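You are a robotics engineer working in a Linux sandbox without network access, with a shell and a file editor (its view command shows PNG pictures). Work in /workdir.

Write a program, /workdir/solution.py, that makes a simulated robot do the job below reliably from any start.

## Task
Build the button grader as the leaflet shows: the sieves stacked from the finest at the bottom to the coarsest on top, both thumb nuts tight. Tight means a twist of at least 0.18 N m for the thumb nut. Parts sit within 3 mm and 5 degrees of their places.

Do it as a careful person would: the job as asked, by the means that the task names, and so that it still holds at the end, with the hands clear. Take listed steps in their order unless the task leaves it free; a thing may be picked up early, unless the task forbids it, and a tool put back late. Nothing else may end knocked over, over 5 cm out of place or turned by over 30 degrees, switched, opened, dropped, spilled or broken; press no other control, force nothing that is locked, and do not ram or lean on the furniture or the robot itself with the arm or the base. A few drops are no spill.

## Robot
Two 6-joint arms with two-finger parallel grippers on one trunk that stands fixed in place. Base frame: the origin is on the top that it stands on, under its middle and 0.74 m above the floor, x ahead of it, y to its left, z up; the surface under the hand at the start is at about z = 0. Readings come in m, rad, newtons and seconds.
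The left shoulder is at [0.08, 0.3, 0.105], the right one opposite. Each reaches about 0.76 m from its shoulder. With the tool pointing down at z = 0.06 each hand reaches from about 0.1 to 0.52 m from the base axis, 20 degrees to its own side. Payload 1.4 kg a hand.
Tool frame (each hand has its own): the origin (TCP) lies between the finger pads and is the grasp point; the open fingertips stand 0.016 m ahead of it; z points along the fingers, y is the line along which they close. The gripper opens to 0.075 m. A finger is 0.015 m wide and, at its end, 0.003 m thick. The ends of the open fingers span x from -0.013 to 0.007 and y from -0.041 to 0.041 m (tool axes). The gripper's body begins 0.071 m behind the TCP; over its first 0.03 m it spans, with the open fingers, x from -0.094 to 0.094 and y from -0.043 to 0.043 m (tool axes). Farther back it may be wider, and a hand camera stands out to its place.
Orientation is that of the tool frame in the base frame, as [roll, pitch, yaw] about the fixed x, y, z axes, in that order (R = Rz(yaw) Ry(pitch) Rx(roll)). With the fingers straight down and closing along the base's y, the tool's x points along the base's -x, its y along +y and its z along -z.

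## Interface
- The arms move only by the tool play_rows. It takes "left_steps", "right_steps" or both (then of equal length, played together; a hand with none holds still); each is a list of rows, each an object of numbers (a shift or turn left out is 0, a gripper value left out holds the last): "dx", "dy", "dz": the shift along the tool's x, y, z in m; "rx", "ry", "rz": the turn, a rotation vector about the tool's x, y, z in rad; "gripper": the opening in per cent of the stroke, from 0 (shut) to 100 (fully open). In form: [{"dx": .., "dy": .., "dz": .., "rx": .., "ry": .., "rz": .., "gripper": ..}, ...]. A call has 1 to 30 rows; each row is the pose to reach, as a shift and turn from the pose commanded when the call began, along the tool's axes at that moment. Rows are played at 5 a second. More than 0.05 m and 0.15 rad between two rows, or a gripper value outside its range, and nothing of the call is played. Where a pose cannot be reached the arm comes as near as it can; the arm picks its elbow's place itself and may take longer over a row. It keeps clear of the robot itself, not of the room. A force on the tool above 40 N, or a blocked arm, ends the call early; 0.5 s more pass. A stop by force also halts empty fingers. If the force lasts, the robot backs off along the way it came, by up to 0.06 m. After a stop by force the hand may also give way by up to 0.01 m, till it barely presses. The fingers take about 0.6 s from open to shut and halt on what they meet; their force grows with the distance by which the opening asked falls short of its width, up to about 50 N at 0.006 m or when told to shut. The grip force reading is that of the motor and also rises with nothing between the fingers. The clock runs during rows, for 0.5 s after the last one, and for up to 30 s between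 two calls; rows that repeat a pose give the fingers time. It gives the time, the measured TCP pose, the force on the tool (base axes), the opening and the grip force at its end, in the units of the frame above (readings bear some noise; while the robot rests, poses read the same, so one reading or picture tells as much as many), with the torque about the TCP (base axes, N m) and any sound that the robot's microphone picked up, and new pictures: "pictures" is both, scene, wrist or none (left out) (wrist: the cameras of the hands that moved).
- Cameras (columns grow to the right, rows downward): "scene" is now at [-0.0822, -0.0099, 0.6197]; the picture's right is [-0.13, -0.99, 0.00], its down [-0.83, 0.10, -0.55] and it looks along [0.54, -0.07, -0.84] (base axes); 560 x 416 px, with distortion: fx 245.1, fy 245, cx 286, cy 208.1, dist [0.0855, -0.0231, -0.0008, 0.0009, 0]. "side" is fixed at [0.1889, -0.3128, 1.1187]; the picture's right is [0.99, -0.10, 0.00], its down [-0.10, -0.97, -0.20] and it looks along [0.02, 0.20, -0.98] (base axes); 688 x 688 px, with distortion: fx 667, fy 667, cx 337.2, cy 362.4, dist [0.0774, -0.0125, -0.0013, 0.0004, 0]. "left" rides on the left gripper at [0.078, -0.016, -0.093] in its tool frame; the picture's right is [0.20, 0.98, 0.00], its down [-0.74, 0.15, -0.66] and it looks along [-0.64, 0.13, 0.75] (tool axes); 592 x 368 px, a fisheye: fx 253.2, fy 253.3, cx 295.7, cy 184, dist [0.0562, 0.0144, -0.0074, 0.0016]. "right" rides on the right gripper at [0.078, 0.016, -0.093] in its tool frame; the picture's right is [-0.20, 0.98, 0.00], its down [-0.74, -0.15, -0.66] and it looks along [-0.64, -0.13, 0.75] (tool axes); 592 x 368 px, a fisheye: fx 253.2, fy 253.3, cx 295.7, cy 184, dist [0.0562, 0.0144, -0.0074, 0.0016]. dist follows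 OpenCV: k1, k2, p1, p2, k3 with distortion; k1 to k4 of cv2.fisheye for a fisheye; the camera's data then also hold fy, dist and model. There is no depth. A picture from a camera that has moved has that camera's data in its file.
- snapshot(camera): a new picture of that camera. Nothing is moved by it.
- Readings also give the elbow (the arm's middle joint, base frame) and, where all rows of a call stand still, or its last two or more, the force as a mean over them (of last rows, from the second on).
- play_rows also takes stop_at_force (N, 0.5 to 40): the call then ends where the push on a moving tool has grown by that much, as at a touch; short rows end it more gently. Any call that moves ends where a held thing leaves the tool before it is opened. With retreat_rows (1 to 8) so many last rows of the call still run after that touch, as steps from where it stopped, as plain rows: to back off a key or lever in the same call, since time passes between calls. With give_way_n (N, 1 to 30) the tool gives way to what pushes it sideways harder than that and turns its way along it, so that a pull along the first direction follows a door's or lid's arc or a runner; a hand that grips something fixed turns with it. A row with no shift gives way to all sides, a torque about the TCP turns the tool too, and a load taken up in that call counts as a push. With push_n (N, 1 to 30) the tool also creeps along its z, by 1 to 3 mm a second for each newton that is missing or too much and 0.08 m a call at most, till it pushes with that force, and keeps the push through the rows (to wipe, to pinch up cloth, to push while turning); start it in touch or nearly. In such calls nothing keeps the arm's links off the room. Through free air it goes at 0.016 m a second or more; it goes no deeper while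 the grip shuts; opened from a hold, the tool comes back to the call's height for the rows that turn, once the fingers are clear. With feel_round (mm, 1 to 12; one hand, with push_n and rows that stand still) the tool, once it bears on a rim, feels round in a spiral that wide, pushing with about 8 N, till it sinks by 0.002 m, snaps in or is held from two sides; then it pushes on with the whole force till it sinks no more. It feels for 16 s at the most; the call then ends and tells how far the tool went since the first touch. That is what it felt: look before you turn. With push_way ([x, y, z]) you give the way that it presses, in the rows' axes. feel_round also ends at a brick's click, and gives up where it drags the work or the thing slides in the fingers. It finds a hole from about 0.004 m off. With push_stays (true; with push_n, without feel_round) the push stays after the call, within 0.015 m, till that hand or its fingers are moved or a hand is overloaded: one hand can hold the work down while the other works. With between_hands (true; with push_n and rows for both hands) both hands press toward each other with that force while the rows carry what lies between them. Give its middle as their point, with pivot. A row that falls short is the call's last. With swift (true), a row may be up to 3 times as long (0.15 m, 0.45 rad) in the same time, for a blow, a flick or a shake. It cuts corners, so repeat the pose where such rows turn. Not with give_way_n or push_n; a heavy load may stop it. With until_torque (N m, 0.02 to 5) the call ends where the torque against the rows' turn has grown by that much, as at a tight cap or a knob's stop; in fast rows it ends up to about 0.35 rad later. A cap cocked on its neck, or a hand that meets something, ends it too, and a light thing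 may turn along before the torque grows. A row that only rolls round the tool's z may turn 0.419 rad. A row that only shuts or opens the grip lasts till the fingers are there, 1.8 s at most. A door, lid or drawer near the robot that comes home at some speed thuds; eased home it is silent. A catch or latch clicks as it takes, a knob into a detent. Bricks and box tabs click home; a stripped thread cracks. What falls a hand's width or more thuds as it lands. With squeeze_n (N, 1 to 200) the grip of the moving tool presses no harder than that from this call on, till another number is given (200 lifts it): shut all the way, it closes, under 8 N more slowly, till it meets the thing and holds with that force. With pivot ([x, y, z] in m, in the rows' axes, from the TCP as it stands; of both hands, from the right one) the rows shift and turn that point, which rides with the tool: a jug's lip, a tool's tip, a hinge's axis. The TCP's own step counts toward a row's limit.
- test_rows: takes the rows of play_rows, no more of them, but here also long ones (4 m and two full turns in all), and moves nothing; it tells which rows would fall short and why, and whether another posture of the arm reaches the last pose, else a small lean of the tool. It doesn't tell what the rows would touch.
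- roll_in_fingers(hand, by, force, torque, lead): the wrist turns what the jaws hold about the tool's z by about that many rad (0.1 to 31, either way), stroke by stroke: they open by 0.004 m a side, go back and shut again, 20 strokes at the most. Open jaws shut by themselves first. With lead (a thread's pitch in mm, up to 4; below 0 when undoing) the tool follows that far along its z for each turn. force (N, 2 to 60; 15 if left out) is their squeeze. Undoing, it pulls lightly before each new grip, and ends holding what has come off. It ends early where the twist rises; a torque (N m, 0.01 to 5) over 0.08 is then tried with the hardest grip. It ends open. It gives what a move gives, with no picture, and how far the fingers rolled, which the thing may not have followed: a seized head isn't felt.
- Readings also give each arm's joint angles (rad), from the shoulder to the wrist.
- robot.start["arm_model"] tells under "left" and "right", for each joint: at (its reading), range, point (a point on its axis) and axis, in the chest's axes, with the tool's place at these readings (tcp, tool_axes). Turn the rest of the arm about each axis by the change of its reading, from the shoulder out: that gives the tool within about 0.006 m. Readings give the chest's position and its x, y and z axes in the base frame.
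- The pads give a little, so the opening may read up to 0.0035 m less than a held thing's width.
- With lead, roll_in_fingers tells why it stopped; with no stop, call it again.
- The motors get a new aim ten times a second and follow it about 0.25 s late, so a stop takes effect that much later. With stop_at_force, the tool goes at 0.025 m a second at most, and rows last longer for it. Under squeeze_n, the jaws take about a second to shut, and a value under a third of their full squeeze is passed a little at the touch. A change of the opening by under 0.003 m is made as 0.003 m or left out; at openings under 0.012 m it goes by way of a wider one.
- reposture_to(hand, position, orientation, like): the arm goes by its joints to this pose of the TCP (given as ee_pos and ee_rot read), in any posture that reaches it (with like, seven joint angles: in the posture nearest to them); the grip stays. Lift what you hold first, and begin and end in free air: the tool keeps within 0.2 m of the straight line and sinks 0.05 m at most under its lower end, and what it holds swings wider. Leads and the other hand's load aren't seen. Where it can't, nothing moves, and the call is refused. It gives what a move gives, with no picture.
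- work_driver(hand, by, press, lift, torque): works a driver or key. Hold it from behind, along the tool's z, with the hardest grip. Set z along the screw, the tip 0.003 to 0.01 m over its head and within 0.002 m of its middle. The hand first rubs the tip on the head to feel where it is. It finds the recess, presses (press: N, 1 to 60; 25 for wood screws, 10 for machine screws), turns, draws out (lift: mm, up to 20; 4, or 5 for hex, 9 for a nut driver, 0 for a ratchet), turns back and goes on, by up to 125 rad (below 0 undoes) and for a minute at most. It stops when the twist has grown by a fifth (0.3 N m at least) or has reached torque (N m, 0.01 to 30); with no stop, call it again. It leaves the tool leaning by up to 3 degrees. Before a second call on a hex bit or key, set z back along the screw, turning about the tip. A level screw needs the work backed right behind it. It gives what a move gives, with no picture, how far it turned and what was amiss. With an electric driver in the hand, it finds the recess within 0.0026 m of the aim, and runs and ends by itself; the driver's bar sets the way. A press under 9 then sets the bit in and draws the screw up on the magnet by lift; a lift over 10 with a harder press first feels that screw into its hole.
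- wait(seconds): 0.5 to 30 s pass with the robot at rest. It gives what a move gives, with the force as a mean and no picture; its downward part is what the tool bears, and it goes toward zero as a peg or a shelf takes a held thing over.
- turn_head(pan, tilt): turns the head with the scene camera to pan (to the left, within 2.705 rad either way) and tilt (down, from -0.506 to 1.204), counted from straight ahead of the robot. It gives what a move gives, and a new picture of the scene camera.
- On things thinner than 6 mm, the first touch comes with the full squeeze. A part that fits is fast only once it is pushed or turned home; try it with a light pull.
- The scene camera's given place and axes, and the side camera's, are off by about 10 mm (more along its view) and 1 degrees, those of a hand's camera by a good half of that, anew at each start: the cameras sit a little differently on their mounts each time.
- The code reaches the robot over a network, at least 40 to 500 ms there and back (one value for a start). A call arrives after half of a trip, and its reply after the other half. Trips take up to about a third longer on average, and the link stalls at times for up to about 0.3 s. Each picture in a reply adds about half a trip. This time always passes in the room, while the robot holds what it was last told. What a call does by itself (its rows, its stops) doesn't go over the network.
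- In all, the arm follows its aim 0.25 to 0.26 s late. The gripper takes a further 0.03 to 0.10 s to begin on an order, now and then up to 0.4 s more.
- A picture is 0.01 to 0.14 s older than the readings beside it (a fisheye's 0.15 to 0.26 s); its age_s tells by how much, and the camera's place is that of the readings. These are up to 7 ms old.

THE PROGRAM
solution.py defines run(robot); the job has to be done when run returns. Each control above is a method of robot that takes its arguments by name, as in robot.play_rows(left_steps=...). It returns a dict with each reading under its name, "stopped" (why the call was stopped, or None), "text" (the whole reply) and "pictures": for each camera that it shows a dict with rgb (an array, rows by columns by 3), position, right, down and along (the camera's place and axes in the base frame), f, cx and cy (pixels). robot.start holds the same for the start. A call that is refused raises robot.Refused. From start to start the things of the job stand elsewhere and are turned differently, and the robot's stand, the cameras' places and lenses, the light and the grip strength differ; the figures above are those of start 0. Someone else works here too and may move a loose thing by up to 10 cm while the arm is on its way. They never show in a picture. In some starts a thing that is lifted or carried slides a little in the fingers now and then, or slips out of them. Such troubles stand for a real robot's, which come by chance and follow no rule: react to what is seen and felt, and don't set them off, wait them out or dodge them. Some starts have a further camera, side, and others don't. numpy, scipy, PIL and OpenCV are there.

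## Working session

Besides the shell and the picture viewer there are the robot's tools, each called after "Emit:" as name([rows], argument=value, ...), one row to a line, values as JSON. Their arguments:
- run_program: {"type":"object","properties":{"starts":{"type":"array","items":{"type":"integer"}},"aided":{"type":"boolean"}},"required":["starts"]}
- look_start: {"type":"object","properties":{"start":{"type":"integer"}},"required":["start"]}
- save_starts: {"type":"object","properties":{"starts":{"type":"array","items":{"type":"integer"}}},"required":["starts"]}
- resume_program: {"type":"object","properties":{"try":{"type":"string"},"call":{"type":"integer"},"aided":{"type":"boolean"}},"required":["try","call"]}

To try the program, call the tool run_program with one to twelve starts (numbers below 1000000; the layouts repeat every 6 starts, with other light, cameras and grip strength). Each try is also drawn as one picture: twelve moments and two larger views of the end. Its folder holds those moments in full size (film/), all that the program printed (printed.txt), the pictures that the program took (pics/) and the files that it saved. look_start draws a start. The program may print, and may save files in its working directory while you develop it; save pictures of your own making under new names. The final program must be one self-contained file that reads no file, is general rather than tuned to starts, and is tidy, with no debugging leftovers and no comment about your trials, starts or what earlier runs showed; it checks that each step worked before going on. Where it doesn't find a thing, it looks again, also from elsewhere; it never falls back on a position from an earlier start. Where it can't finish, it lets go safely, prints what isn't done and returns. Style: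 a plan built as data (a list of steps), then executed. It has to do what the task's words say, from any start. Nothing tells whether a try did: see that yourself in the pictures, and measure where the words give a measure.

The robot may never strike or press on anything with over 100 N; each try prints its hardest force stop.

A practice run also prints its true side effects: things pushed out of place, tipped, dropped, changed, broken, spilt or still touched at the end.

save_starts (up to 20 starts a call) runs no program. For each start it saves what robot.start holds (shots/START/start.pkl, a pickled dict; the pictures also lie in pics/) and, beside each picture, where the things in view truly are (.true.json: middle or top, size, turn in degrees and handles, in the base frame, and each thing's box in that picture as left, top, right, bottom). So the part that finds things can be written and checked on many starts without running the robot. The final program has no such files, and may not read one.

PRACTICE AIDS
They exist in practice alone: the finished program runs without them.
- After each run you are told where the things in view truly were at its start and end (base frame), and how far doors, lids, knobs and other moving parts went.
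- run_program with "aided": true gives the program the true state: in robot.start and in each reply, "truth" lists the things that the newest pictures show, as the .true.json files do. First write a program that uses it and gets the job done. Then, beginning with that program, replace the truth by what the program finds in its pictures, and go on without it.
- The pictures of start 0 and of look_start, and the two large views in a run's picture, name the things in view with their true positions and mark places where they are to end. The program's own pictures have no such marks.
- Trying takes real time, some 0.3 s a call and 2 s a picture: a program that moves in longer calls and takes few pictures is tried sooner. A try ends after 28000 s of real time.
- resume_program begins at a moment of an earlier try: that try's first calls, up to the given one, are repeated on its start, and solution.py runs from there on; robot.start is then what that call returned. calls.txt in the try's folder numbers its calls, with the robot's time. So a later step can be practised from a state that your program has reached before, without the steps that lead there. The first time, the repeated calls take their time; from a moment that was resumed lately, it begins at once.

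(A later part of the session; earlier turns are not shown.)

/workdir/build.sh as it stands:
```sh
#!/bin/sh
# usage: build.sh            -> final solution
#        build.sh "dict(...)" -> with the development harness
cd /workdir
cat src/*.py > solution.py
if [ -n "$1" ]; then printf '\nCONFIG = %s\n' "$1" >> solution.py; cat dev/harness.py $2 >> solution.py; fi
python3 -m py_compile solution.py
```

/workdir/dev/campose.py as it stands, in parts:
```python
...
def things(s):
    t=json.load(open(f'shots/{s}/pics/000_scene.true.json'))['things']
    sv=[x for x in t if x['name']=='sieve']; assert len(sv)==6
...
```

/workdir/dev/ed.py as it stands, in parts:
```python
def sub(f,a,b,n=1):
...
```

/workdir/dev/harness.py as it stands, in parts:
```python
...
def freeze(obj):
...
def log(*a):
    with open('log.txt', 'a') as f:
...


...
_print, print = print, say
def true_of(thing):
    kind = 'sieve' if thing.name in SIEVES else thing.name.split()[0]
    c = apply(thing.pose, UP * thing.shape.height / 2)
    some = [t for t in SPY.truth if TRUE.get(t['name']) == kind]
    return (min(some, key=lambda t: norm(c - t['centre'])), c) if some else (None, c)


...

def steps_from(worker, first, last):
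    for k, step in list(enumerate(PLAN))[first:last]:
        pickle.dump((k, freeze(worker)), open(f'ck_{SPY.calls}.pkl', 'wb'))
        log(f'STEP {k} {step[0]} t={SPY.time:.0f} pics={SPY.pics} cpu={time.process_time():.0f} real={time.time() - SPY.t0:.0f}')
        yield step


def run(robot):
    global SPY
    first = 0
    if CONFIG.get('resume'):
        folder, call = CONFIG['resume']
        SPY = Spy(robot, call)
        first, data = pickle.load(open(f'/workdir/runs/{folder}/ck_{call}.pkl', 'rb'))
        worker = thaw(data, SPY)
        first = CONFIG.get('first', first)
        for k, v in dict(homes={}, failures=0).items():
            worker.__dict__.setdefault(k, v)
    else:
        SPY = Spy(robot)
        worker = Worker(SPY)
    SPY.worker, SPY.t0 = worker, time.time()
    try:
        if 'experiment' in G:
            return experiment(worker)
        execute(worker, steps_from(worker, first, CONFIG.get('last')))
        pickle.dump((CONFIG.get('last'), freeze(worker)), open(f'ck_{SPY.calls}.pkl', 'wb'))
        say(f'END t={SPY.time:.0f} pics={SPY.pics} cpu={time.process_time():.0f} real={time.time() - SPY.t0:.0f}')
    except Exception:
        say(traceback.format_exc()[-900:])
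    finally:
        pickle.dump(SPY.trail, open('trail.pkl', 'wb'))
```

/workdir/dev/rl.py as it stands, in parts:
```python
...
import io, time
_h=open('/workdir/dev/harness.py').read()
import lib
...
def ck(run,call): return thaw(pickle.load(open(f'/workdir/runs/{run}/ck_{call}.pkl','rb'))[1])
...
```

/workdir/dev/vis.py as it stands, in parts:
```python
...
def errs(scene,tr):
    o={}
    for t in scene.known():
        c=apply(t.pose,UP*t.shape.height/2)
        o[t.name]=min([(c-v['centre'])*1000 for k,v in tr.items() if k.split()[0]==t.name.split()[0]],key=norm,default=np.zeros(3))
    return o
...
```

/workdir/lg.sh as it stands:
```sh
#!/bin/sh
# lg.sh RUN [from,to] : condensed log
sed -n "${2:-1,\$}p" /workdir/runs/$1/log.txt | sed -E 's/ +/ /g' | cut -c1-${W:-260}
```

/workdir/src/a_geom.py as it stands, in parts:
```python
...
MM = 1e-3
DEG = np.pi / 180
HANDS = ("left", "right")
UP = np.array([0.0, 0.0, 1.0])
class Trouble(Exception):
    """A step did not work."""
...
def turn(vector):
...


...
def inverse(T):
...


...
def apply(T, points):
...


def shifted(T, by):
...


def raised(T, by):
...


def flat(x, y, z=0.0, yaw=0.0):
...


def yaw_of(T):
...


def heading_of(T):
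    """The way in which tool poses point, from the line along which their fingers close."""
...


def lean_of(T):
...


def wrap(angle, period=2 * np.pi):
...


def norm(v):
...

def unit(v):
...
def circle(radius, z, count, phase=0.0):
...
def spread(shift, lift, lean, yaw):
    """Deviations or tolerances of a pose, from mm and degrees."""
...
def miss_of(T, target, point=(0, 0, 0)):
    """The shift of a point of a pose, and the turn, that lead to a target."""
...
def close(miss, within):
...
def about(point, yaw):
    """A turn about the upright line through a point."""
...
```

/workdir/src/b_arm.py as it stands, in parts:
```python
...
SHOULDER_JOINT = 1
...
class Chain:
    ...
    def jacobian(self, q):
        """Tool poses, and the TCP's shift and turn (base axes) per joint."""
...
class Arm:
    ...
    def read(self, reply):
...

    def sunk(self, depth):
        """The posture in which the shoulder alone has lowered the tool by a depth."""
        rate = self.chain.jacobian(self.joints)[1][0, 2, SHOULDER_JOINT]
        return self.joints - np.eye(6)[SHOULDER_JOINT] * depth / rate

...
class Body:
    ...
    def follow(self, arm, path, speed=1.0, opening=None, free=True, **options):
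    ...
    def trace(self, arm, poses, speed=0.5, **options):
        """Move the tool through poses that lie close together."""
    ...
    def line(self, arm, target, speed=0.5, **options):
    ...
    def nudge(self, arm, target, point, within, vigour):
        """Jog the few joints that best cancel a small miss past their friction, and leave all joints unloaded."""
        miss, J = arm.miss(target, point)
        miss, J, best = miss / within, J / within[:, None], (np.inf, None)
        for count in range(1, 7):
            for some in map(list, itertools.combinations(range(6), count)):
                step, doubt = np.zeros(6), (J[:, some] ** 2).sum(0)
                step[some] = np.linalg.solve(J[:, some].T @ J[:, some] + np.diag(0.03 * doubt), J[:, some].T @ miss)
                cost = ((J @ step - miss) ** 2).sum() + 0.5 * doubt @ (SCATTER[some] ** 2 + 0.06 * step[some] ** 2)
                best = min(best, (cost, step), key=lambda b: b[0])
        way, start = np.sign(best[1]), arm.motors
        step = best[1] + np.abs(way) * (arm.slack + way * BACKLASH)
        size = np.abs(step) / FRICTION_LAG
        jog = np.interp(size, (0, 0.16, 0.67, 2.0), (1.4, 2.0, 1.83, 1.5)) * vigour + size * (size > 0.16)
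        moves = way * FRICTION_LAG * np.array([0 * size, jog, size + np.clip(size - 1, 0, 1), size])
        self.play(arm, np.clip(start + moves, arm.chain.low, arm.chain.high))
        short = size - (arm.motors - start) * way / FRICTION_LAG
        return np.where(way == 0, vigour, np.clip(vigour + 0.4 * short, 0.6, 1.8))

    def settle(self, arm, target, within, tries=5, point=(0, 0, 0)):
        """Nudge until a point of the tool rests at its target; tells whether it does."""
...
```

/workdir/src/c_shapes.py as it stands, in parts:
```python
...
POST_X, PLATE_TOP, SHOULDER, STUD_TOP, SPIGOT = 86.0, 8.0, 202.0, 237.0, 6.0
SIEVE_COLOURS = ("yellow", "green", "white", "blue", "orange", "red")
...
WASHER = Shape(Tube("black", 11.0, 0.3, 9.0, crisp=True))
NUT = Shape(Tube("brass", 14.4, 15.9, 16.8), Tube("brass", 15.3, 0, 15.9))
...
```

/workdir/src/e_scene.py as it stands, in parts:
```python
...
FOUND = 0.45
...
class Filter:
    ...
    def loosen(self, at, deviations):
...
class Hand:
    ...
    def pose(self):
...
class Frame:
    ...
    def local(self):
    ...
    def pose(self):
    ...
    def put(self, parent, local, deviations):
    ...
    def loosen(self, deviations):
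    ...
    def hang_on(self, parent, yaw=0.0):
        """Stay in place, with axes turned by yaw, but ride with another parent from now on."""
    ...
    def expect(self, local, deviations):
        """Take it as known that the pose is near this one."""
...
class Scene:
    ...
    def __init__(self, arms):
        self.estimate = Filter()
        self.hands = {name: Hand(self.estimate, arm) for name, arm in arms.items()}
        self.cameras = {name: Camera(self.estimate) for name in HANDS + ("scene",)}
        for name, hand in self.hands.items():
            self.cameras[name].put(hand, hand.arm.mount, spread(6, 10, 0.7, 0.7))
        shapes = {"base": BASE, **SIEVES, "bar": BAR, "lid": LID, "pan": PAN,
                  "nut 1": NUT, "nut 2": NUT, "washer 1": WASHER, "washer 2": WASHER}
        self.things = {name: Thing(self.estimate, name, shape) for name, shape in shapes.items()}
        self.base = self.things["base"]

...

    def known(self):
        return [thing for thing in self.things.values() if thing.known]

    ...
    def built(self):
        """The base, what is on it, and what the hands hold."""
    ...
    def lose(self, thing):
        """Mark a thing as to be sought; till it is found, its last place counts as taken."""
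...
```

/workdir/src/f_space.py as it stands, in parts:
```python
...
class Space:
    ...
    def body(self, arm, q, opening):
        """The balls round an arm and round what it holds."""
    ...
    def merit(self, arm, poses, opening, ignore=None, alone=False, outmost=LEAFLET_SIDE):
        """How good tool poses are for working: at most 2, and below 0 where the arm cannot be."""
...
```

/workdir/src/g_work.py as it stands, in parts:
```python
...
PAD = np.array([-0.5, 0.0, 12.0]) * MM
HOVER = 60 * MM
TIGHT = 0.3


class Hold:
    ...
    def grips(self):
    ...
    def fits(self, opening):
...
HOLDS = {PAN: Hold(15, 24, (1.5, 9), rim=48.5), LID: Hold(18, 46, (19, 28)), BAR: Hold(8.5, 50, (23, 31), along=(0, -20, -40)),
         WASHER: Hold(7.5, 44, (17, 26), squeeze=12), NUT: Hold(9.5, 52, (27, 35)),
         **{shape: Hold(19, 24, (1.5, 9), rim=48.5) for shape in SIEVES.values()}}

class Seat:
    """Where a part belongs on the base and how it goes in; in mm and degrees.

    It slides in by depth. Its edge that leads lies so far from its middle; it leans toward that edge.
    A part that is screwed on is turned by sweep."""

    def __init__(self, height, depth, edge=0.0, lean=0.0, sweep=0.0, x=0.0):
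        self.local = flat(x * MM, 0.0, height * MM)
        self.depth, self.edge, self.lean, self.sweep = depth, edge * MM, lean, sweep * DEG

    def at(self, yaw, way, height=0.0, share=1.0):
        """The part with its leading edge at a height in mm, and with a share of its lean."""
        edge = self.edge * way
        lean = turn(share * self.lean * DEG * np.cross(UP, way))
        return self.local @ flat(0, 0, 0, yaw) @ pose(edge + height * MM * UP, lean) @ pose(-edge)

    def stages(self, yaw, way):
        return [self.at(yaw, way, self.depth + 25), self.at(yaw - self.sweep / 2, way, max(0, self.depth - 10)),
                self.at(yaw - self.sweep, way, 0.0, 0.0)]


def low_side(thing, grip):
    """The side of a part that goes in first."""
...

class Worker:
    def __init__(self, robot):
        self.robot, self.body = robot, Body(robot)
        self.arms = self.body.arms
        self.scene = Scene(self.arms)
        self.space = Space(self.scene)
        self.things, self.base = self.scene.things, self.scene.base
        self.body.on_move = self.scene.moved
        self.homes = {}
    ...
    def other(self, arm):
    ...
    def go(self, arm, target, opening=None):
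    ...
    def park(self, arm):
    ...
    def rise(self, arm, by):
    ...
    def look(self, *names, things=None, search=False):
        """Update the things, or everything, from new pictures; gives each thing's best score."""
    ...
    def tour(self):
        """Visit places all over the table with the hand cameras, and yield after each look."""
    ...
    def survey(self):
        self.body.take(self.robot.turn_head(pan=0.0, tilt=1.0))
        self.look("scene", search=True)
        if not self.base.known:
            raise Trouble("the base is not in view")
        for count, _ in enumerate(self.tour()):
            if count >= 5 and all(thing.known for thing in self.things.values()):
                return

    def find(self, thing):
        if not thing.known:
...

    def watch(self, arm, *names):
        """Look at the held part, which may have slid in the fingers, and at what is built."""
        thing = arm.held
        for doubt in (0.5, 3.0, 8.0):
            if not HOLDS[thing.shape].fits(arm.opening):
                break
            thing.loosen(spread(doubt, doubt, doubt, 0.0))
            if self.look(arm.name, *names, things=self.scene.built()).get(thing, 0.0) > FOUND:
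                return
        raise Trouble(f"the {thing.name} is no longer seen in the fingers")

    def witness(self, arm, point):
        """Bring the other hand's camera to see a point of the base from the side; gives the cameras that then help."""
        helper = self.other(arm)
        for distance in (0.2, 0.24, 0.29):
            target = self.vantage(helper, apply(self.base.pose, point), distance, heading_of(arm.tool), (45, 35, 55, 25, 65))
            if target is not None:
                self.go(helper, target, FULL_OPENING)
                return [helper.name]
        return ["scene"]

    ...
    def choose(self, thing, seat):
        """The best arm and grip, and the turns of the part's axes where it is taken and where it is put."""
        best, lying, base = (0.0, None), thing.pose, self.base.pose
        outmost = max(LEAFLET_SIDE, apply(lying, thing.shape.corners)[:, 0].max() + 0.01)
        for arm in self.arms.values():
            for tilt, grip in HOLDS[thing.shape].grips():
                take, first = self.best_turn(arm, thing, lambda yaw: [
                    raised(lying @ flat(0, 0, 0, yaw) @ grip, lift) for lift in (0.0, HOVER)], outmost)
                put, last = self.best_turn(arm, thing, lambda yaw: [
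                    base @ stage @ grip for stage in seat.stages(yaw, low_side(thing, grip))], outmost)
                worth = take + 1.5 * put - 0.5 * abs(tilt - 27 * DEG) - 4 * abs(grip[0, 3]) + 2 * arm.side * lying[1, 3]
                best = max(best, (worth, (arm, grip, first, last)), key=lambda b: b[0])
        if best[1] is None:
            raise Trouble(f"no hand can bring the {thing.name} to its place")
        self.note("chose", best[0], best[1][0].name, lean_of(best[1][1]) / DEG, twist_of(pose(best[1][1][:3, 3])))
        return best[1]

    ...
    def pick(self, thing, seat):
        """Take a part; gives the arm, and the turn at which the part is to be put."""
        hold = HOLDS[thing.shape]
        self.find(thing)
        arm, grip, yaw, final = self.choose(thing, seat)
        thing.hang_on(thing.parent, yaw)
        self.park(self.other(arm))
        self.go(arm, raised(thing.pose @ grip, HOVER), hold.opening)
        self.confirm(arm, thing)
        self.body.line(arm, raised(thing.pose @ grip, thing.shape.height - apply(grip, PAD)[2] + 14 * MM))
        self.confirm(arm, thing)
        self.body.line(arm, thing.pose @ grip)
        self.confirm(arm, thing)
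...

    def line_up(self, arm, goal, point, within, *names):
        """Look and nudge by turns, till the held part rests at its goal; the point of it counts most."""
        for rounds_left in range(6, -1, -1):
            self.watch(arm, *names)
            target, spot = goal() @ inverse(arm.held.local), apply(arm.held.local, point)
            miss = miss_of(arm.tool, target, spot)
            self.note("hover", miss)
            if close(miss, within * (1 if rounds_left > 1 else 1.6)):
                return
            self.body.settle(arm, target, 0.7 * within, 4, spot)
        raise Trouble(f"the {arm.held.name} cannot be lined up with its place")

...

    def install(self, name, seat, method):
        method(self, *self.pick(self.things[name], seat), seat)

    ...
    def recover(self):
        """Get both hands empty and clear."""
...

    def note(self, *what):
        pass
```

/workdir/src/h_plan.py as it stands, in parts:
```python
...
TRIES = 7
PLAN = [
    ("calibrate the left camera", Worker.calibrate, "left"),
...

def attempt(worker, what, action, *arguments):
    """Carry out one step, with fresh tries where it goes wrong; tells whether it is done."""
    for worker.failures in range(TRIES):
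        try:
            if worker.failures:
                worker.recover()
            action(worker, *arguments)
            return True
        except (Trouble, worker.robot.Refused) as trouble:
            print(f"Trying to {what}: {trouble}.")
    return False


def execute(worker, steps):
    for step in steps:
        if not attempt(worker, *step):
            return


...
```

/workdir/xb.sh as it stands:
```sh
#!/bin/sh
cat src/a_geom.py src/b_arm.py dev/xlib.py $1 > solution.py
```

```bash
cd /workdir && cat > /tmp/e.py <<'EOF'
import sys; sys.path.insert(0,'/workdir/dev')
from ed import sub
sub('src/b_arm.py','jog = np.interp(size, (0, 0.16, 0.67, 2.0), (1.4, 2.0, 1.83, 1.5)) * vigour + size * (size > 0.16)','jog = size + vigour * np.interp(size, (0, 0.16, 0.7, 2.0), (1.4, 1.85, 1.85, 1.5))')
s=open('/workdir/src/g_work.py').read()
def cut(a,b,new):
    global s
    i=s.index(a); j=s.index(b,i); s=s[:i]+new+s[j:]
s=s.replace('TIGHT = 0.3\n','PITCH = 1.25 * MM\nTIGHT = 0.3\n')
s=s.replace('squeeze=12','squeeze=8')
cut('class Seat:','class Worker:','''class Seat:
    """Where a part belongs on the base and how it goes in; in mm and degrees.

    It slides in by depth. Its edge that leads lies so far from its middle; it leans toward that edge.
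    A part that is screwed on is first turned by sweep."""

    def __init__(self, height, depth, edge=0.0, lean=0.0, sweep=0.0, x=0.0):
        self.local = flat(x * MM, 0.0, height * MM)
        self.depth, self.edge, self.lean, self.sweep = depth, edge * MM, lean * DEG, sweep * DEG

    def at(self, yaw, height=0.0, way=np.zeros(3)):
        """The part with its leading edge, which lies the given way, at a height in mm."""
        edge, lean = self.edge * way, turn(self.lean * np.cross(UP, way))
        return self.local @ pose(edge + height * MM * UP, lean) @ flat(*-edge, yaw)

    def stages(self, yaw, way):
        return [self.at(yaw, self.depth + 25, way), self.at(yaw - self.sweep / 2, self.depth / 2, way), self.at(yaw - self.sweep)]


''')
s=s.replace('''        for count, _ in enumerate(self.tour()):
            if count >= 5 and all(thing.known for thing in self.things.values()):
                return
''','''        for count, _ in enumerate(self.tour()):
            if count >= 5 and all(thing.known for thing in self.things.values()):
                break
        self.scene.sort_pairs()
''')
cut('    def watch(self','    def witness(self','''    def watch(self, arm, *names):
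        """Look at the held part, which may have slid in the fingers, and at what is built."""
        thing = arm.held
        for doubt in (0.5, 3.0, 8.0):
            if not HOLDS[thing.shape].fits(arm.opening):
                break
            thing.loosen(spread(doubt, doubt, doubt, doubt / 4 * bool(thing.shape.period)))
            if self.look(arm.name, *names, things=self.scene.built()).get(thing, 0.0) > FOUND:
                return
        raise Trouble(f"the {thing.name} is no longer seen in the fingers")

''')
s=s.replace('''        best, lying, base = (0.0, None), thing.pose, self.base.pose
''','''        best, lying, base, way = (0.0, None), thing.pose, self.base.pose, self.inward(seat)
''')
s=s.replace('seat.stages(yaw, low_side(thing, grip))','seat.stages(yaw, way)')
s=s.replace('''        self.find(thing)
        arm, grip''','''        self.find(self.base)
        self.find(thing)
        arm, grip''')
cut('    def line_up(self','    def install(self','''    def astray(self, seat):
        """How far the part that a seat rests on lies from the base's axis."""
        lower = [thing.local[:3, 3] for thing in self.scene.known()
                 if thing.parent is self.base and thing.local[2, 3] < seat.local[2, 3] - 12 * MM]
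        return max(lower, key=lambda p: p[2], default=np.zeros(3)) * (1, 1, 0)

    def inward(self, seat):
        """The way in which a part's play in its seat takes it toward the base's axis."""
        return unit((0, 0.2 * MM, 0) - self.astray(seat))

    def line_up(self, arm, goal, point, within, *names):
        """Look and nudge by turns, till the held part rests at its goal; the point of it counts most."""
        for rounds_left in range(7, -1, -1):
            self.watch(arm, *names)
            target, spot = goal() @ inverse(arm.held.local), apply(arm.held.local, point)
            miss = arm.miss(target, spot)[0]
            self.note("hover", miss)
            if close(miss, within * (1 if rounds_left > 2 else 1.6)):
                return
            self.body.settle(arm, target, 0.7 * within, 4, spot)
        raise Trouble(f"the {arm.held.name} cannot be lined up with its place")

    def fetch(self, arm, goal):
        """Bring the held part by a clear way to a pose, and see that it is still held."""
        self.go(arm, goal @ inverse(arm.held.local))
        self.watch(arm)

    def carry(self, arm, goal, speed=0.3, **options):
        """Move the held part straight to a pose."""
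        self.body.line(arm, goal @ inverse(arm.held.local), speed, **options)

    def sink(self, arm, depth):
        self.body.follow(arm, [arm.sunk(depth)], 0.1, free=False)

    def height_in(self, thing, seat):
        return (inverse(self.base.pose @ seat.local) @ thing.pose)[2, 3]

    def let_go(self, arm, opening):
        thing = arm.held
        self.body.grip(arm, opening)
        arm.held = None
        thing.hang_on(self.base)

    def sits(self, thing, place, *names):
        """See whether a part that has been let go lies level and low in its place."""
        place = place @ flat(0, 0, 0, yaw_of(thing.local))
        thing.put(self.base, place, spread(2.5, 2.5, 2.5, 1.0 * bool(thing.shape.period)))
        self.base.loosen(spread(0.7, 0.0, 0.0, 0.3))
        score = self.look(*names, things=self.scene.built()).get(thing, 0.0)
        off = thing.local[:3, 3] - place[:3, 3]
        proud = off[2] + min(thing.shape.radius, 0.05) * lean_of(thing.local)
        self.note("sits", off / MM, lean_of(thing.local) / DEG, proud / MM, score)
        if score < FOUND:
            self.scene.lose(thing)
            raise Trouble(f"the {thing.name} is not seen in its place")
        if proud > 2.5 * MM or norm(off[:2]) > (2.6 + self.failures) * MM:
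            return False
        thing.expect(shifted(place, off * (1, 1, 0)), spread(5.0, 0.1, 0.1, 5.0))
        return True

    def leave(self, arm, seat, *names):
        """Let go of a part in its seat, see that it sits there, and lift the hand clear."""
        thing = arm.held
        self.let_go(arm, min(arm.opening + 8 * MM, HOLDS[thing.shape].opening))
        seated = self.sits(thing, seat.local, arm.name, *names)
        self.body.grip(arm, HOLDS[thing.shape].opening - 4 * MM)
        self.rise(arm, 30 * MM)
        if not seated:
            raise Trouble(f"the {thing.name} does not sit right")

    def nest(self, arm, yaw, seat):
        """Set the held part in low edge first, draw it against the wall there, and let the far edge drop in."""
        way, play = self.inward(seat), 1.6 * MM * bool(seat.lean)
        edge = turn((0, 0, -yaw)) @ (seat.edge * way)

        def goal(height, drawn):
            return self.base.pose @ shifted(seat.at(yaw, height, way), self.astray(seat) + drawn * way)

        self.fetch(arm, goal(seat.depth + 25, 0.0))
        self.carry(arm, goal(seat.depth + 4, -play))
        self.line_up(arm, lambda: goal(seat.depth + 4, -play), edge, spread(1.2, 2.0, 1.5, 4.0))
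        self.sink(arm, self.height_in(arm.held, seat) - seat.edge * np.sin(seat.lean) - 1 * MM)
        self.note("down", miss_of(arm.held.pose, goal(1.0, -play), edge))
        drawn = goal(0.5, max(play, -self.astray(seat) @ way))
        self.body.settle(arm, drawn @ inverse(arm.held.local), spread(0.8, 1.5, 2.0, 4.0), 5, apply(arm.held.local, edge))
        self.note("drawn", miss_of(arm.held.pose, drawn, edge))
        self.leave(arm, seat)

    def slip_on(self, arm, yaw, seat):
        """Line the held part's holes up with the studs, try them, and slide it down."""
        thing = arm.held
        self.fetch(arm, self.base.pose @ seat.at(yaw, seat.depth + 25))
        cameras = self.witness(arm, seat.at(yaw, seat.depth)[:3, 3])
        for aside in np.vstack([np.zeros((2, 3)), circle(0.9 * MM, 0.0, 5)[[0, 2, 4, 1, 3]]]):
            def goal():
                return arm.lifted(self.base.pose @ shifted(seat.at(yaw, seat.depth), aside), 3.5 * MM)

            self.carry(arm, goal())
            self.line_up(arm, goal, np.zeros(3), spread(0.5, 1.8, 1.5, 0.35 if thing.shape.period else 6.0), *cameras)
            self.sink(arm, self.height_in(thing, seat) - (seat.depth - 6) * MM)
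            self.watch(arm, *cameras)
            highest = apply(inverse(self.base.pose @ seat.local) @ thing.pose, thing.shape.corners * (1, 1, 0))[:, 2].max()
            self.note("tried", highest / MM - seat.depth, arm.lag / DEG)
            if highest < (seat.depth - 1.8) * MM:
                self.carry(arm, self.base.pose @ seat.at(yaw, -1.0), 0.15, free=False)
                return self.leave(arm, seat, *cameras)
            self.rise(arm, 5 * MM)
        raise Trouble(f"the {thing.name} does not go over its stud")

    def start_nut(self, arm, yaw, seat):
        """Press the held nut on its stud and turn it till the thread has caught."""
        nut, cameras = arm.held, []

        def goal():
            return arm.lifted(self.base.pose @ seat.at(yaw, seat.depth + 3), 3.5 * MM)

        self.fetch(arm, self.base.pose @ seat.at(yaw, seat.depth + 25))
        for _ in range(4):
            self.carry(arm, goal())
            self.line_up(arm, goal, np.zeros(3), spread(0.8, 1.8, 1.5, 8.0), *cameras)
            self.sink(arm, self.height_in(nut, seat) - (seat.depth + 1) * MM)
            self.twirl(arm, nut, seat.sweep, 0.6, press=4 * MM)
            self.watch(arm, *cameras)
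            self.note("started", self.height_in(nut, seat) / MM, lean_of(nut.pose) / DEG)
            if self.height_in(nut, seat) < (seat.depth + 1.5) * MM:
                self.let_go(arm, HOLDS[NUT].opening)
                if not self.sits(nut, seat.at(0.0, seat.depth), arm.name):
                    raise Trouble(f"the {nut.name} does not sit on its thread")
                return self.rise(arm, 25 * MM)
            self.twirl(arm, nut, -seat.sweep, 0.8)
            self.rise(arm, 8 * MM)
            cameras = cameras or self.witness(arm, seat.at(yaw, seat.depth)[:3, 3])
        raise Trouble(f"the {nut.name} does not catch its thread")

    # ---- screwing

    def twirl(self, arm, nut, angle, speed, press=0.0, **options):
        """Turn the tool clockwise about a nut's axis."""
        start = raised(arm.tool, -press)
        angles = np.linspace(0, -angle, int(2 + abs(angle) / 0.1))
        self.body.trace(arm, [about(nut.pose[:3, 3], a) @ start for a in angles], speed, free=False, **options)

    def widest_stroke(self, nut, seat):
        """The arm, its grip, and the first and last heading of the widest clear turn about a nut in its seat."""
        best, hold, spot = (0.0, None), HOLDS[NUT], (self.base.pose @ seat.local)[:3, 3]
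        for arm in self.arms.values():
            headings = np.arctan2(*(spot[:2] - arm.chain.foot)[::-1]) + np.arange(65, -66, -5) * DEG
            for tilt, grip in hold.grips():
                poses = [raised(flat(*spot, heading) @ grip, lift) for heading in headings for lift in (0.0, seat.depth * MM)]
                clear = self.space.merit(arm, poses, hold.opening, nut, True).reshape(-1, 2).min(1) > 1.3
                for first, last in np.flatnonzero(np.diff(np.r_[0, clear, 0])).reshape(-1, 2):
                    worth = headings[first] - headings[last - 1] - 1.2 * abs(tilt - 30 * DEG) - norm(spot[:2] - arm.chain.foot)
                    best = max(best, (worth + 0.6, (arm, grip, headings[first], headings[last - 1])), key=lambda b: b[0])
        if best[1] is None:
            raise Trouble(f"no hand can turn the {nut.name}")
        self.note("stroke", best[1][0].name, 180 - lean_of(best[1][1]) / DEG, best[1][2] / DEG, best[1][3] / DEG)
        return best[1]

    def tighten(self, name, seat):
        """Turn a nut down stroke by stroke, till it twice in a row withstands the torque at its seat."""
        nut, hold = self.things[name], HOLDS[NUT]
        arm, grip, first, last = self.widest_stroke(nut, seat)

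        def grasp(heading):
            return flat(*nut.pose[:3, 3], heading) @ grip

        self.park(self.other(arm))
        self.go(arm, raised(grasp(last), 25 * MM), hold.opening)
        self.track(arm, nut, seat)
        self.body.line(arm, grasp(last))
        stops, turned = 0, 0.0
        while stops < 2 or self.height_in(nut, seat) > 2 * MM:
            if stops > 4 or turned > 1.6 * 2 * np.pi * seat.depth * MM / PITCH:
                raise Trouble(f"the {nut.name} does not come tight at its seat")
            now = last + wrap(heading_of(arm.tool) - last)
            self.body.trace(arm, [grasp(h) for h in np.linspace(now, first, int(2 + abs(first - now) / 0.1))], 1.3)
            self.track(arm, nut, seat)
            self.body.settle(arm, grasp(first), spread(1.3, 1.8, 2.5, 5.0), 3, PAD)
            self.body.grip(arm, 0.0, hold.squeeze)
            if not hold.fits(arm.opening):
                self.body.grip(arm, hold.opening)
                raise Trouble(f"the fingers missed the {nut.name}")
            before = heading_of(arm.tool)
            self.twirl(arm, nut, first - last, 0.4 if stops else 1.0, until_torque=TIGHT)
            stops = stops + 1 if self.body.stopped else 0
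            angle = wrap(before - heading_of(arm.tool))
            self.note("turned", angle / DEG, arm.torque * 100, arm.force, self.height_in(nut, seat) / MM)
            turned += angle
            nut.nominal = raised(nut.nominal, -PITCH * angle / (2 * np.pi))
            self.body.grip(arm, hold.opening)
        self.rise(arm, 35 * MM)

    def track(self, arm, nut, seat):
        """See how far down its stud a nut is."""
        nut.loosen(spread(0.3, 0.3, 0.3, 0.0))
        nut.expect(seat.at(yaw_of(nut.local)), spread(0.3, 100.0, 0.3, 5.0))
        self.base.loosen(spread(0.3, 0.0, 0.0, 0.2))
        for _ in range(2):
            if self.look(arm.name, things=self.scene.built()).get(nut, 0.0) > FOUND:
                return
            nut.loosen(spread(2.0, 2.0, 0.0, 0.0))
        raise Trouble(f"the {nut.name} is not seen on its stud")

''')
open('/workdir/src/g_work.py','w').write(s)
sub('src/b_arm.py','''    def sunk(self, depth):''','''    def lifted(self, T, height):
        """A pose near the tool, shifted up along the shoulder's arc."""
        arc = self.chain.jacobian(self.joints)[1][0, :3, SHOULDER_JOINT]
        return shifted(T, height * np.clip(arc / arc[2], -1, 1))

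    def sunk(self, depth):''')
sub('src/e_scene.py','''    def known(self):''','''    def sort_pairs(self):
        """Name the two washers and the two nuts by the sides on which they lie."""
        for kind in ("washer", "nut"):
            names = [f"{side} {kind}" for side in HANDS]
            pair = sorted((self.things[name] for name in names), key=lambda t: (self.base.pose - t.pose)[1, 3] if t.known else 0.0)
            for name, thing in zip(names, pair):
                self.things[name], thing.name = thing, name

    def known(self):''')
sub('src/e_scene.py','''"nut 1": NUT, "nut 2": NUT, "washer 1": WASHER, "washer 2": WASHER}''','''"left nut": NUT, "right nut": NUT, "left washer": WASHER, "right washer": WASHER}''')
s=open('/workdir/src/h_plan.py').read()
a=s.index('PLAN = ['); b=s.index('def attempt')
s=s[:a]+'''STUDS = {"left": POST_X, "right": -POST_X}
NUT_SEATS = {side: Seat(226, 8, sweep=60, x=x) for side, x in STUDS.items()}
PLAN = [
    *((f"calibrate the {side} camera", Worker.calibrate, side) for side in HANDS),
    ("find the parts", Worker.survey),
    ("set the pan into the ring", Worker.install, "pan", Seat(8.7, 4), Worker.nest),
    *((f"stack the {tint} sieve", Worker.install, tint, Seat(28.7 + 24 * k, SPIGOT, 45.7, 5), Worker.nest)
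      for k, tint in enumerate(SIEVE_COLOURS)),
    ("put the lid on", Worker.install, "lid", Seat(172.7, SPIGOT, 45.7, 5), Worker.nest),
    ("put the bar over the studs", Worker.install, "bar", Seat(SHOULDER, STUD_TOP - SHOULDER), Worker.slip_on),
    *((f"put the {side} washer on", Worker.install, f"{side} washer", Seat(216, STUD_TOP - 216, x=x), Worker.slip_on)
      for side, x in STUDS.items()),
    *((f"start the {side} nut", Worker.install, f"{side} nut", seat, Worker.start_nut) for side, seat in NUT_SEATS.items()),
    *((f"tighten the {side} nut", Worker.tighten, f"{side} nut", seat) for side, seat in NUT_SEATS.items()),
    ("take the hands clear", Worker.retire),
]


'''+s[b:]
a=s.index('def execute'); b=s.index('def run')
s=s[:a]+'''def execute(worker, plan):
    for done, step in enumerate(plan):
        if not attempt(worker, *step):
            attempt(worker, "let go safely", Worker.retire)
            print("Not done: " + "; ".join(what for what, *_ in plan[done:]) + ".")
            return
    print("The grader is built.")


'''+s[b:]
open('/workdir/src/h_plan.py','w').write(s)
sub('src/g_work.py','''    def note(self''','''    def retire(self):
        self.recover()
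        for arm in self.arms.values():
            self.park(arm)

    def note(self''')
sub('dev/harness.py',"thing.name.split()[0]","thing.name.split()[-1]")
sub('dev/harness.py','''def steps_from(worker, first, last):
    for k, step in list(enumerate(PLAN))[first:last]:
        pickle.dump((k, freeze(worker)), open(f'ck_{SPY.calls}.pkl', 'wb'))
        log(f'STEP {k} {step[0]} t={SPY.time:.0f} pics={SPY.pics} cpu={time.process_time():.0f} real={time.time() - SPY.t0:.0f}')
        yield step
''','''def attempt(worker, *step, _attempt=attempt):
    k = next((k for k, s in enumerate(PLAN) if s[0] == step[0]), None)
    if k is not None:
        pickle.dump((k, freeze(worker)), open(f'ck_{SPY.calls}.pkl', 'wb'))
    log(f'STEP {k} {step[0]} t={SPY.time:.0f} pics={SPY.pics} cpu={time.process_time():.0f} real={time.time() - SPY.t0:.0f}')
    return _attempt(worker, *step)


def upgrade(worker):
    for arm in worker.arms.values():
        arm.__dict__.setdefault('vigour', np.ones(6))
    T = worker.things
    if 'nut 1' in T:
        for kind in ('nut', 'washer'):
            T['left ' + kind], T['right ' + kind] = T.pop(kind + ' 1'), T.pop(kind + ' 2')
        worker.scene.sort_pairs()
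''')
sub('dev/harness.py',"execute(worker, steps_from(worker, first, CONFIG.get('last')))","execute(worker, PLAN[first:CONFIG.get('last')])")
sub('dev/harness.py',"""            worker.__dict__.setdefault(k, v)
""","""            worker.__dict__.setdefault(k, v)
        upgrade(worker)
""")
sub('dev/harness.py',"""        folder, call = CONFIG['resume']
""","""        folder, call = CONFIG['resume']
        if isinstance(folder, dict):
            folder, call = folder[min(folder, key=lambda t: abs(t - robot.start['time']))]
""")
sub('dev/vis.py',"k.split()[0]==t.name.split()[0]","k.split()[0]==t.name.split()[-1]")
EOF
python3 /tmp/e.py; ./build.sh; python3 - <<'EOF'
import sys; sys.path.insert(0,'/workdir/dev')
from rl import *
for run,c in (('019_start1',690),('019_start2',688)):
    w=ck(run,c); print(yaw_of(w.base.pose)/DEG,[(n,t.pose[:2,3].round(3).tolist()) for n,t in w.things.items() if t.parent is Ground])
EOF
```

```text
81.92895014904929 [('base', [0.239, -0.072]), ('bar', [0.4, -0.093]), ('nut 1', [0.179, -0.519]), ('nut 2', [0.282, 0.357]), ('washer 1', [0.302, -0.48]), ('washer 2', [0.37, 0.378])]
89.73517427794461 [('base', [0.272, -0.06]), ('bar', [0.44, -0.06]), ('nut 1', [0.249, 0.363]), ('nut 2', [0.293, -0.5]), ('washer 1', [0.345, 0.382]), ('washer 2', [0.475, -0.458])]
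```

```bash
cd /workdir && tail -2 runs/019_start1/calls.txt | cut -c1-150; tail -2 runs/019_start2/calls.txt | cut -c1-150; ./build.sh "dict(first=11,last=14,resume=({1166:('019_start1',690),1218:('019_start2',688)},0))"
```

```text
689 1164.2 s play_rows
690 1166.0 s play_rows
687 1215.6 s play_rows
688 1217.4 s play_rows
```

Emit:
resume_program(try="019_start1", call=690, aided=true)

```text
start 1: the program ran to its end; ended at 1751 s after 397 calls; force stops 1, the hardest at 40 N; side effects: none; picture: runs/021_start1/film.png
truly, at the start (base frame, m): grader base middle [0.246, -0.065, 0.118], turned -96.0 degrees; catch pan middle [0.212, -0.249, 0.013], turned -85.0 degrees; sieve middle [0.369, 0.258, 0.015], turned -111.0 degrees; sieve middle [0.223, -0.397, 0.015], turned -115.0 degrees; sieve middle [0.206, 0.129, 0.015], turned -90.0 degrees; sieve middle [0.407, -0.262, 0.015], turned -88.0 degrees; sieve middle [0.216, 0.269, 0.015], turned -89.0 degrees; sieve middle [0.368, 0.13, 0.015], turned -72.0 degrees; grader lid middle [0.366, -0.397, 0.014], turned -89.0 degrees; clamp bar middle [0.409, -0.083, 0.007], turned -96.0 degrees; rubber washer middle [0.369, 0.392, 0.005], turned -63.0 degrees; rubber washer middle [0.317, -0.476, 0.005], turned -95.0 degrees; thumb nut middle [0.28, 0.367, 0.009], turned -84.0 degrees; thumb nut middle [0.195, -0.517, 0.009], turned -121.0 degrees; leaflet middle [0.554, 0.213, 0.133], turned -90.0 degrees
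truly, at the end (base frame, m): grader base middle [0.246, -0.065, 0.118], turned -96.0 degrees; catch pan middle [0.247, -0.064, 0.022], turned -45.0 degrees; sieve middle [0.247, -0.064, 0.044], turned 65.0 degrees; sieve middle [0.248, -0.064, 0.068], turned -25.0 degrees; sieve middle [0.248, -0.064, 0.092], turned -107.0 degrees; sieve middle [0.248, -0.064, 0.116], turned -50.0 degrees; sieve middle [0.247, -0.064, 0.14], turned 154.0 degrees; sieve middle [0.247, -0.063, 0.164], turned -97.0 degrees; grader lid middle [0.247, -0.063, 0.187], turned -38.0 degrees; clamp bar middle [0.246, -0.066, 0.21], turned -96.0 degrees; rubber washer middle [0.405, 0.393, 0.005], turned -60.0 degrees; rubber washer middle [0.317, -0.476, 0.005], turned -95.0 degrees; thumb nut middle [0.28, 0.367, 0.009], turned -84.0 degrees; thumb nut middle [0.195, -0.517, 0.009], turned -121.0 degrees; leaflet middle [0.554, 0.213, 0.133], turned -90.0 degrees
[765] Trying to put the bar over the studs: the bar cannot be lined up with its place.
[915] Trying to put the bar over the studs: the bar cannot be lined up with its place.
[996] Trying to put the left washer on: the fingers missed the left washer.
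[1010] Trying to put the left washer on: the fingers missed the left washer.
[1023] Trying to put the left washer on: the fingers missed the left washer.
[1037] Trying to put the left washer on: the fingers missed the left washer.
[1056] Trying to put the left washer on: the left washer is no longer seen in the fingers.
[1072] Trying to put the left washer on: the fingers missed the left washer.
[1085] Trying to put the left washer on: the fingers missed the left washer.
[1087] Not done: put the left washer on; put the right washer on.
[1087] END t=1751 pics=113 cpu=34 real=852
```

```bash
cd /workdir; ./lg.sh 021_start1 | grep -v "look" | cut -c1-170 | head -120
```

```text
[690 0s] STEP 11 put the bar over the studs t=0 pics=0 cpu=2 real=0
[690 0s] chose 4.53 right 140.0 [-28.1 0.0 17.4 0.0 0.0 0.0]
[713 1203s] hover [ 0.4 -1.1 4.2 0.3 -0.4 0.0]
[720 1212s] hover [-2.6 -0.6 0.3 -0.2 0.9 0.2]
[727 1221s] hover [-0.8 -0.3 0.0 -0.5 0.3 -0.2]
[733 1228s] hover [-0.0 -1.2 -0.9 -1.1 -0.3 -0.1]
[740 1237s] hover [ 0.6 1.1 0.4 -0.7 -0.3 -0.4]
[747 1246s] hover [-0.8 1.3 0.3 -0.7 -0.2 0.3]
[754 1254s] hover [-0.8 -2.0 -1.4 -1.5 -0.2 -0.2]
[761 1263s] hover [ 1.7 1.3 -0.0 -1.0 -0.8 -0.4]
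[765 1270s] Trying to put the bar over the studs: the bar cannot be lined up with its place.
[771 1289s] chose 4.53 right 140.0 [-28.1 0.0 17.4 0.0 0.0 0.0]
[793 1322s] hover [-0.8 0.7 2.6 0.9 -0.3 0.8]
[798 1328s] hover [ 1.1 1.1 0.9 0.3 0.2 -0.3]
[803 1334s] hover [1.2 0.3 0.5 0.1 0.0 0.2]
[810 1342s] hover [-1.1 -0.3 -0.1 -0.0 0.7 -0.3]
[817 1351s] hover [-0.7 0.1 -0.9 -0.7 -0.4 0.2]
[824 1360s] hover [ 0.2 -0.3 0.2 -0.8 -1.1 0.1]
[828 1364s] tried -0.78 [ 4.6 1882.5 -192.1 17.7 10.4 -7.2]
[833 1370s] hover [ 0.6 5.4 3.1 1.1 -0.6 0.8]
[840 1378s] hover [-0.5 -0.3 -0.7 -0.5 -0.1 -0.2]
[847 1387s] hover [ 1.0 0.1 -0.5 -0.4 -0.5 -0.0]
[854 1396s] hover [ 0.7 0.8 -0.3 -0.2 -0.3 -0.1]
[858 1400s] hover [ 0.3 0.2 -0.2 -0.3 -0.3 -0.1]
[862 1405s] tried -1.33 [-169.2 1456.7 178.6 7.9 8.3 13.6]
[867 1410s] hover [0.2 1.8 1.7 0.7 0.1 0.3]
[874 1419s] hover [ 2.1 2.5 0.6 0.6 -0.1 0.1]
[881 1427s] hover [ 0.7 -0.7 0.2 0.2 0.2 -0.2]
[886 1433s] hover [-0.8 1.0 1.0 0.6 0.5 0.2]
[891 1438s] hover [ 1.4 -1.3 0.2 0.1 0.1 -0.3]
[897 1446s] hover [-0.8 2.0 0.1 0.7 1.2 0.2]
[904 1454s] hover [ 2.8 -0.0 0.5 0.3 0.2 -0.1]
[911 1463s] hover [-1.6 1.5 0.6 0.8 1.8 0.2]
[915 1471s] Trying to put the bar over the studs: the bar cannot be lined up with its place.
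[921 1489s] chose 4.71 right 140.0 [-28.1 0.0 17.4 0.0 0.0 0.0]
[945 1526s] hover [ 1.5 0.5 3.9 0.3 -0.4 -0.2]
[949 1530s] hover [-1.3 1.4 -0.2 0.0 0.8 0.4]
[956 1539s] hover [ 1.1 -0.4 -0.9 -0.8 -0.0 -0.1]
[962 1546s] hover [ 0.7 0.3 0.5 -0.7 -0.3 -0.1]
[967 1551s] hover [-0.4 -0.4 0.2 -0.8 -0.1 -0.0]
[972 1557s] hover [-0.2 0.1 0.4 -0.7 -0.1 0.0]
[976 1561s] tried -2.41 [-116.5 1851.2 -219.8 18.0 -6.1 -2.1]
[981 1569s] sits [-0.9 -1.0 0.5] 0.08 0.55 0.82
[983 1574s] STEP 12 put the left washer on t=1574 pics=89 cpu=27 real=710
[983 1574s] chose 4.78 left 145.0 [-7.3 0.0 17.0 0.0 0.0 0.0]
[996 1603s] Trying to put the left washer on: the fingers missed the left washer.
[997 1605s] chose 4.9 left 140.0 [-8.1 0.0 16.4 0.0 0.0 0.0]
[1010 1626s] Trying to put the left washer on: the fingers missed the left washer.
[1011 1628s] chose 4.91 left 145.0 [-7.3 0.0 17.0 0.0 0.0 0.0]
[1023 1647s] Trying to put the left washer on: the fingers missed the left washer.
[1024 1649s] chose 4.97 left 150.0 [-6.4 0.0 17.6 0.0 0.0 0.0]
[1037 1671s] Trying to put the left washer on: the fingers missed the left washer.
[1038 1673s] chose 5.66 left 145.0 [-7.3 0.0 17.0 0.0 0.0 0.0]
[1049 1690s] STOPPED stopped in row 5 (left hand): the force on the tool passed its limit at 40 N (the readings are from after the stop); the commanded pose is now the me
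[1056 1697s] Trying to put the left washer on: the left washer is no longer seen in the fingers.
[1060 1706s] chose 5.5 left 145.0 [-7.3 0.0 17.0 0.0 0.0 0.0]
[1072 1725s] Trying to put the left washer on: the fingers missed the left washer.
[1073 1727s] chose 5.58 left 135.0 [-8.8 0.0 15.6 0.0 0.0 0.0]
[1085 1746s] Trying to put the left washer on: the fingers missed the left washer.
[1085 1746s] STEP None let go safely t=1746 pics=113 cpu=34 real=848
[1087 1751s] Not done: put the left washer on; put the right washer on.
[1087 1751s] END t=1751 pics=113 cpu=34 real=852
```

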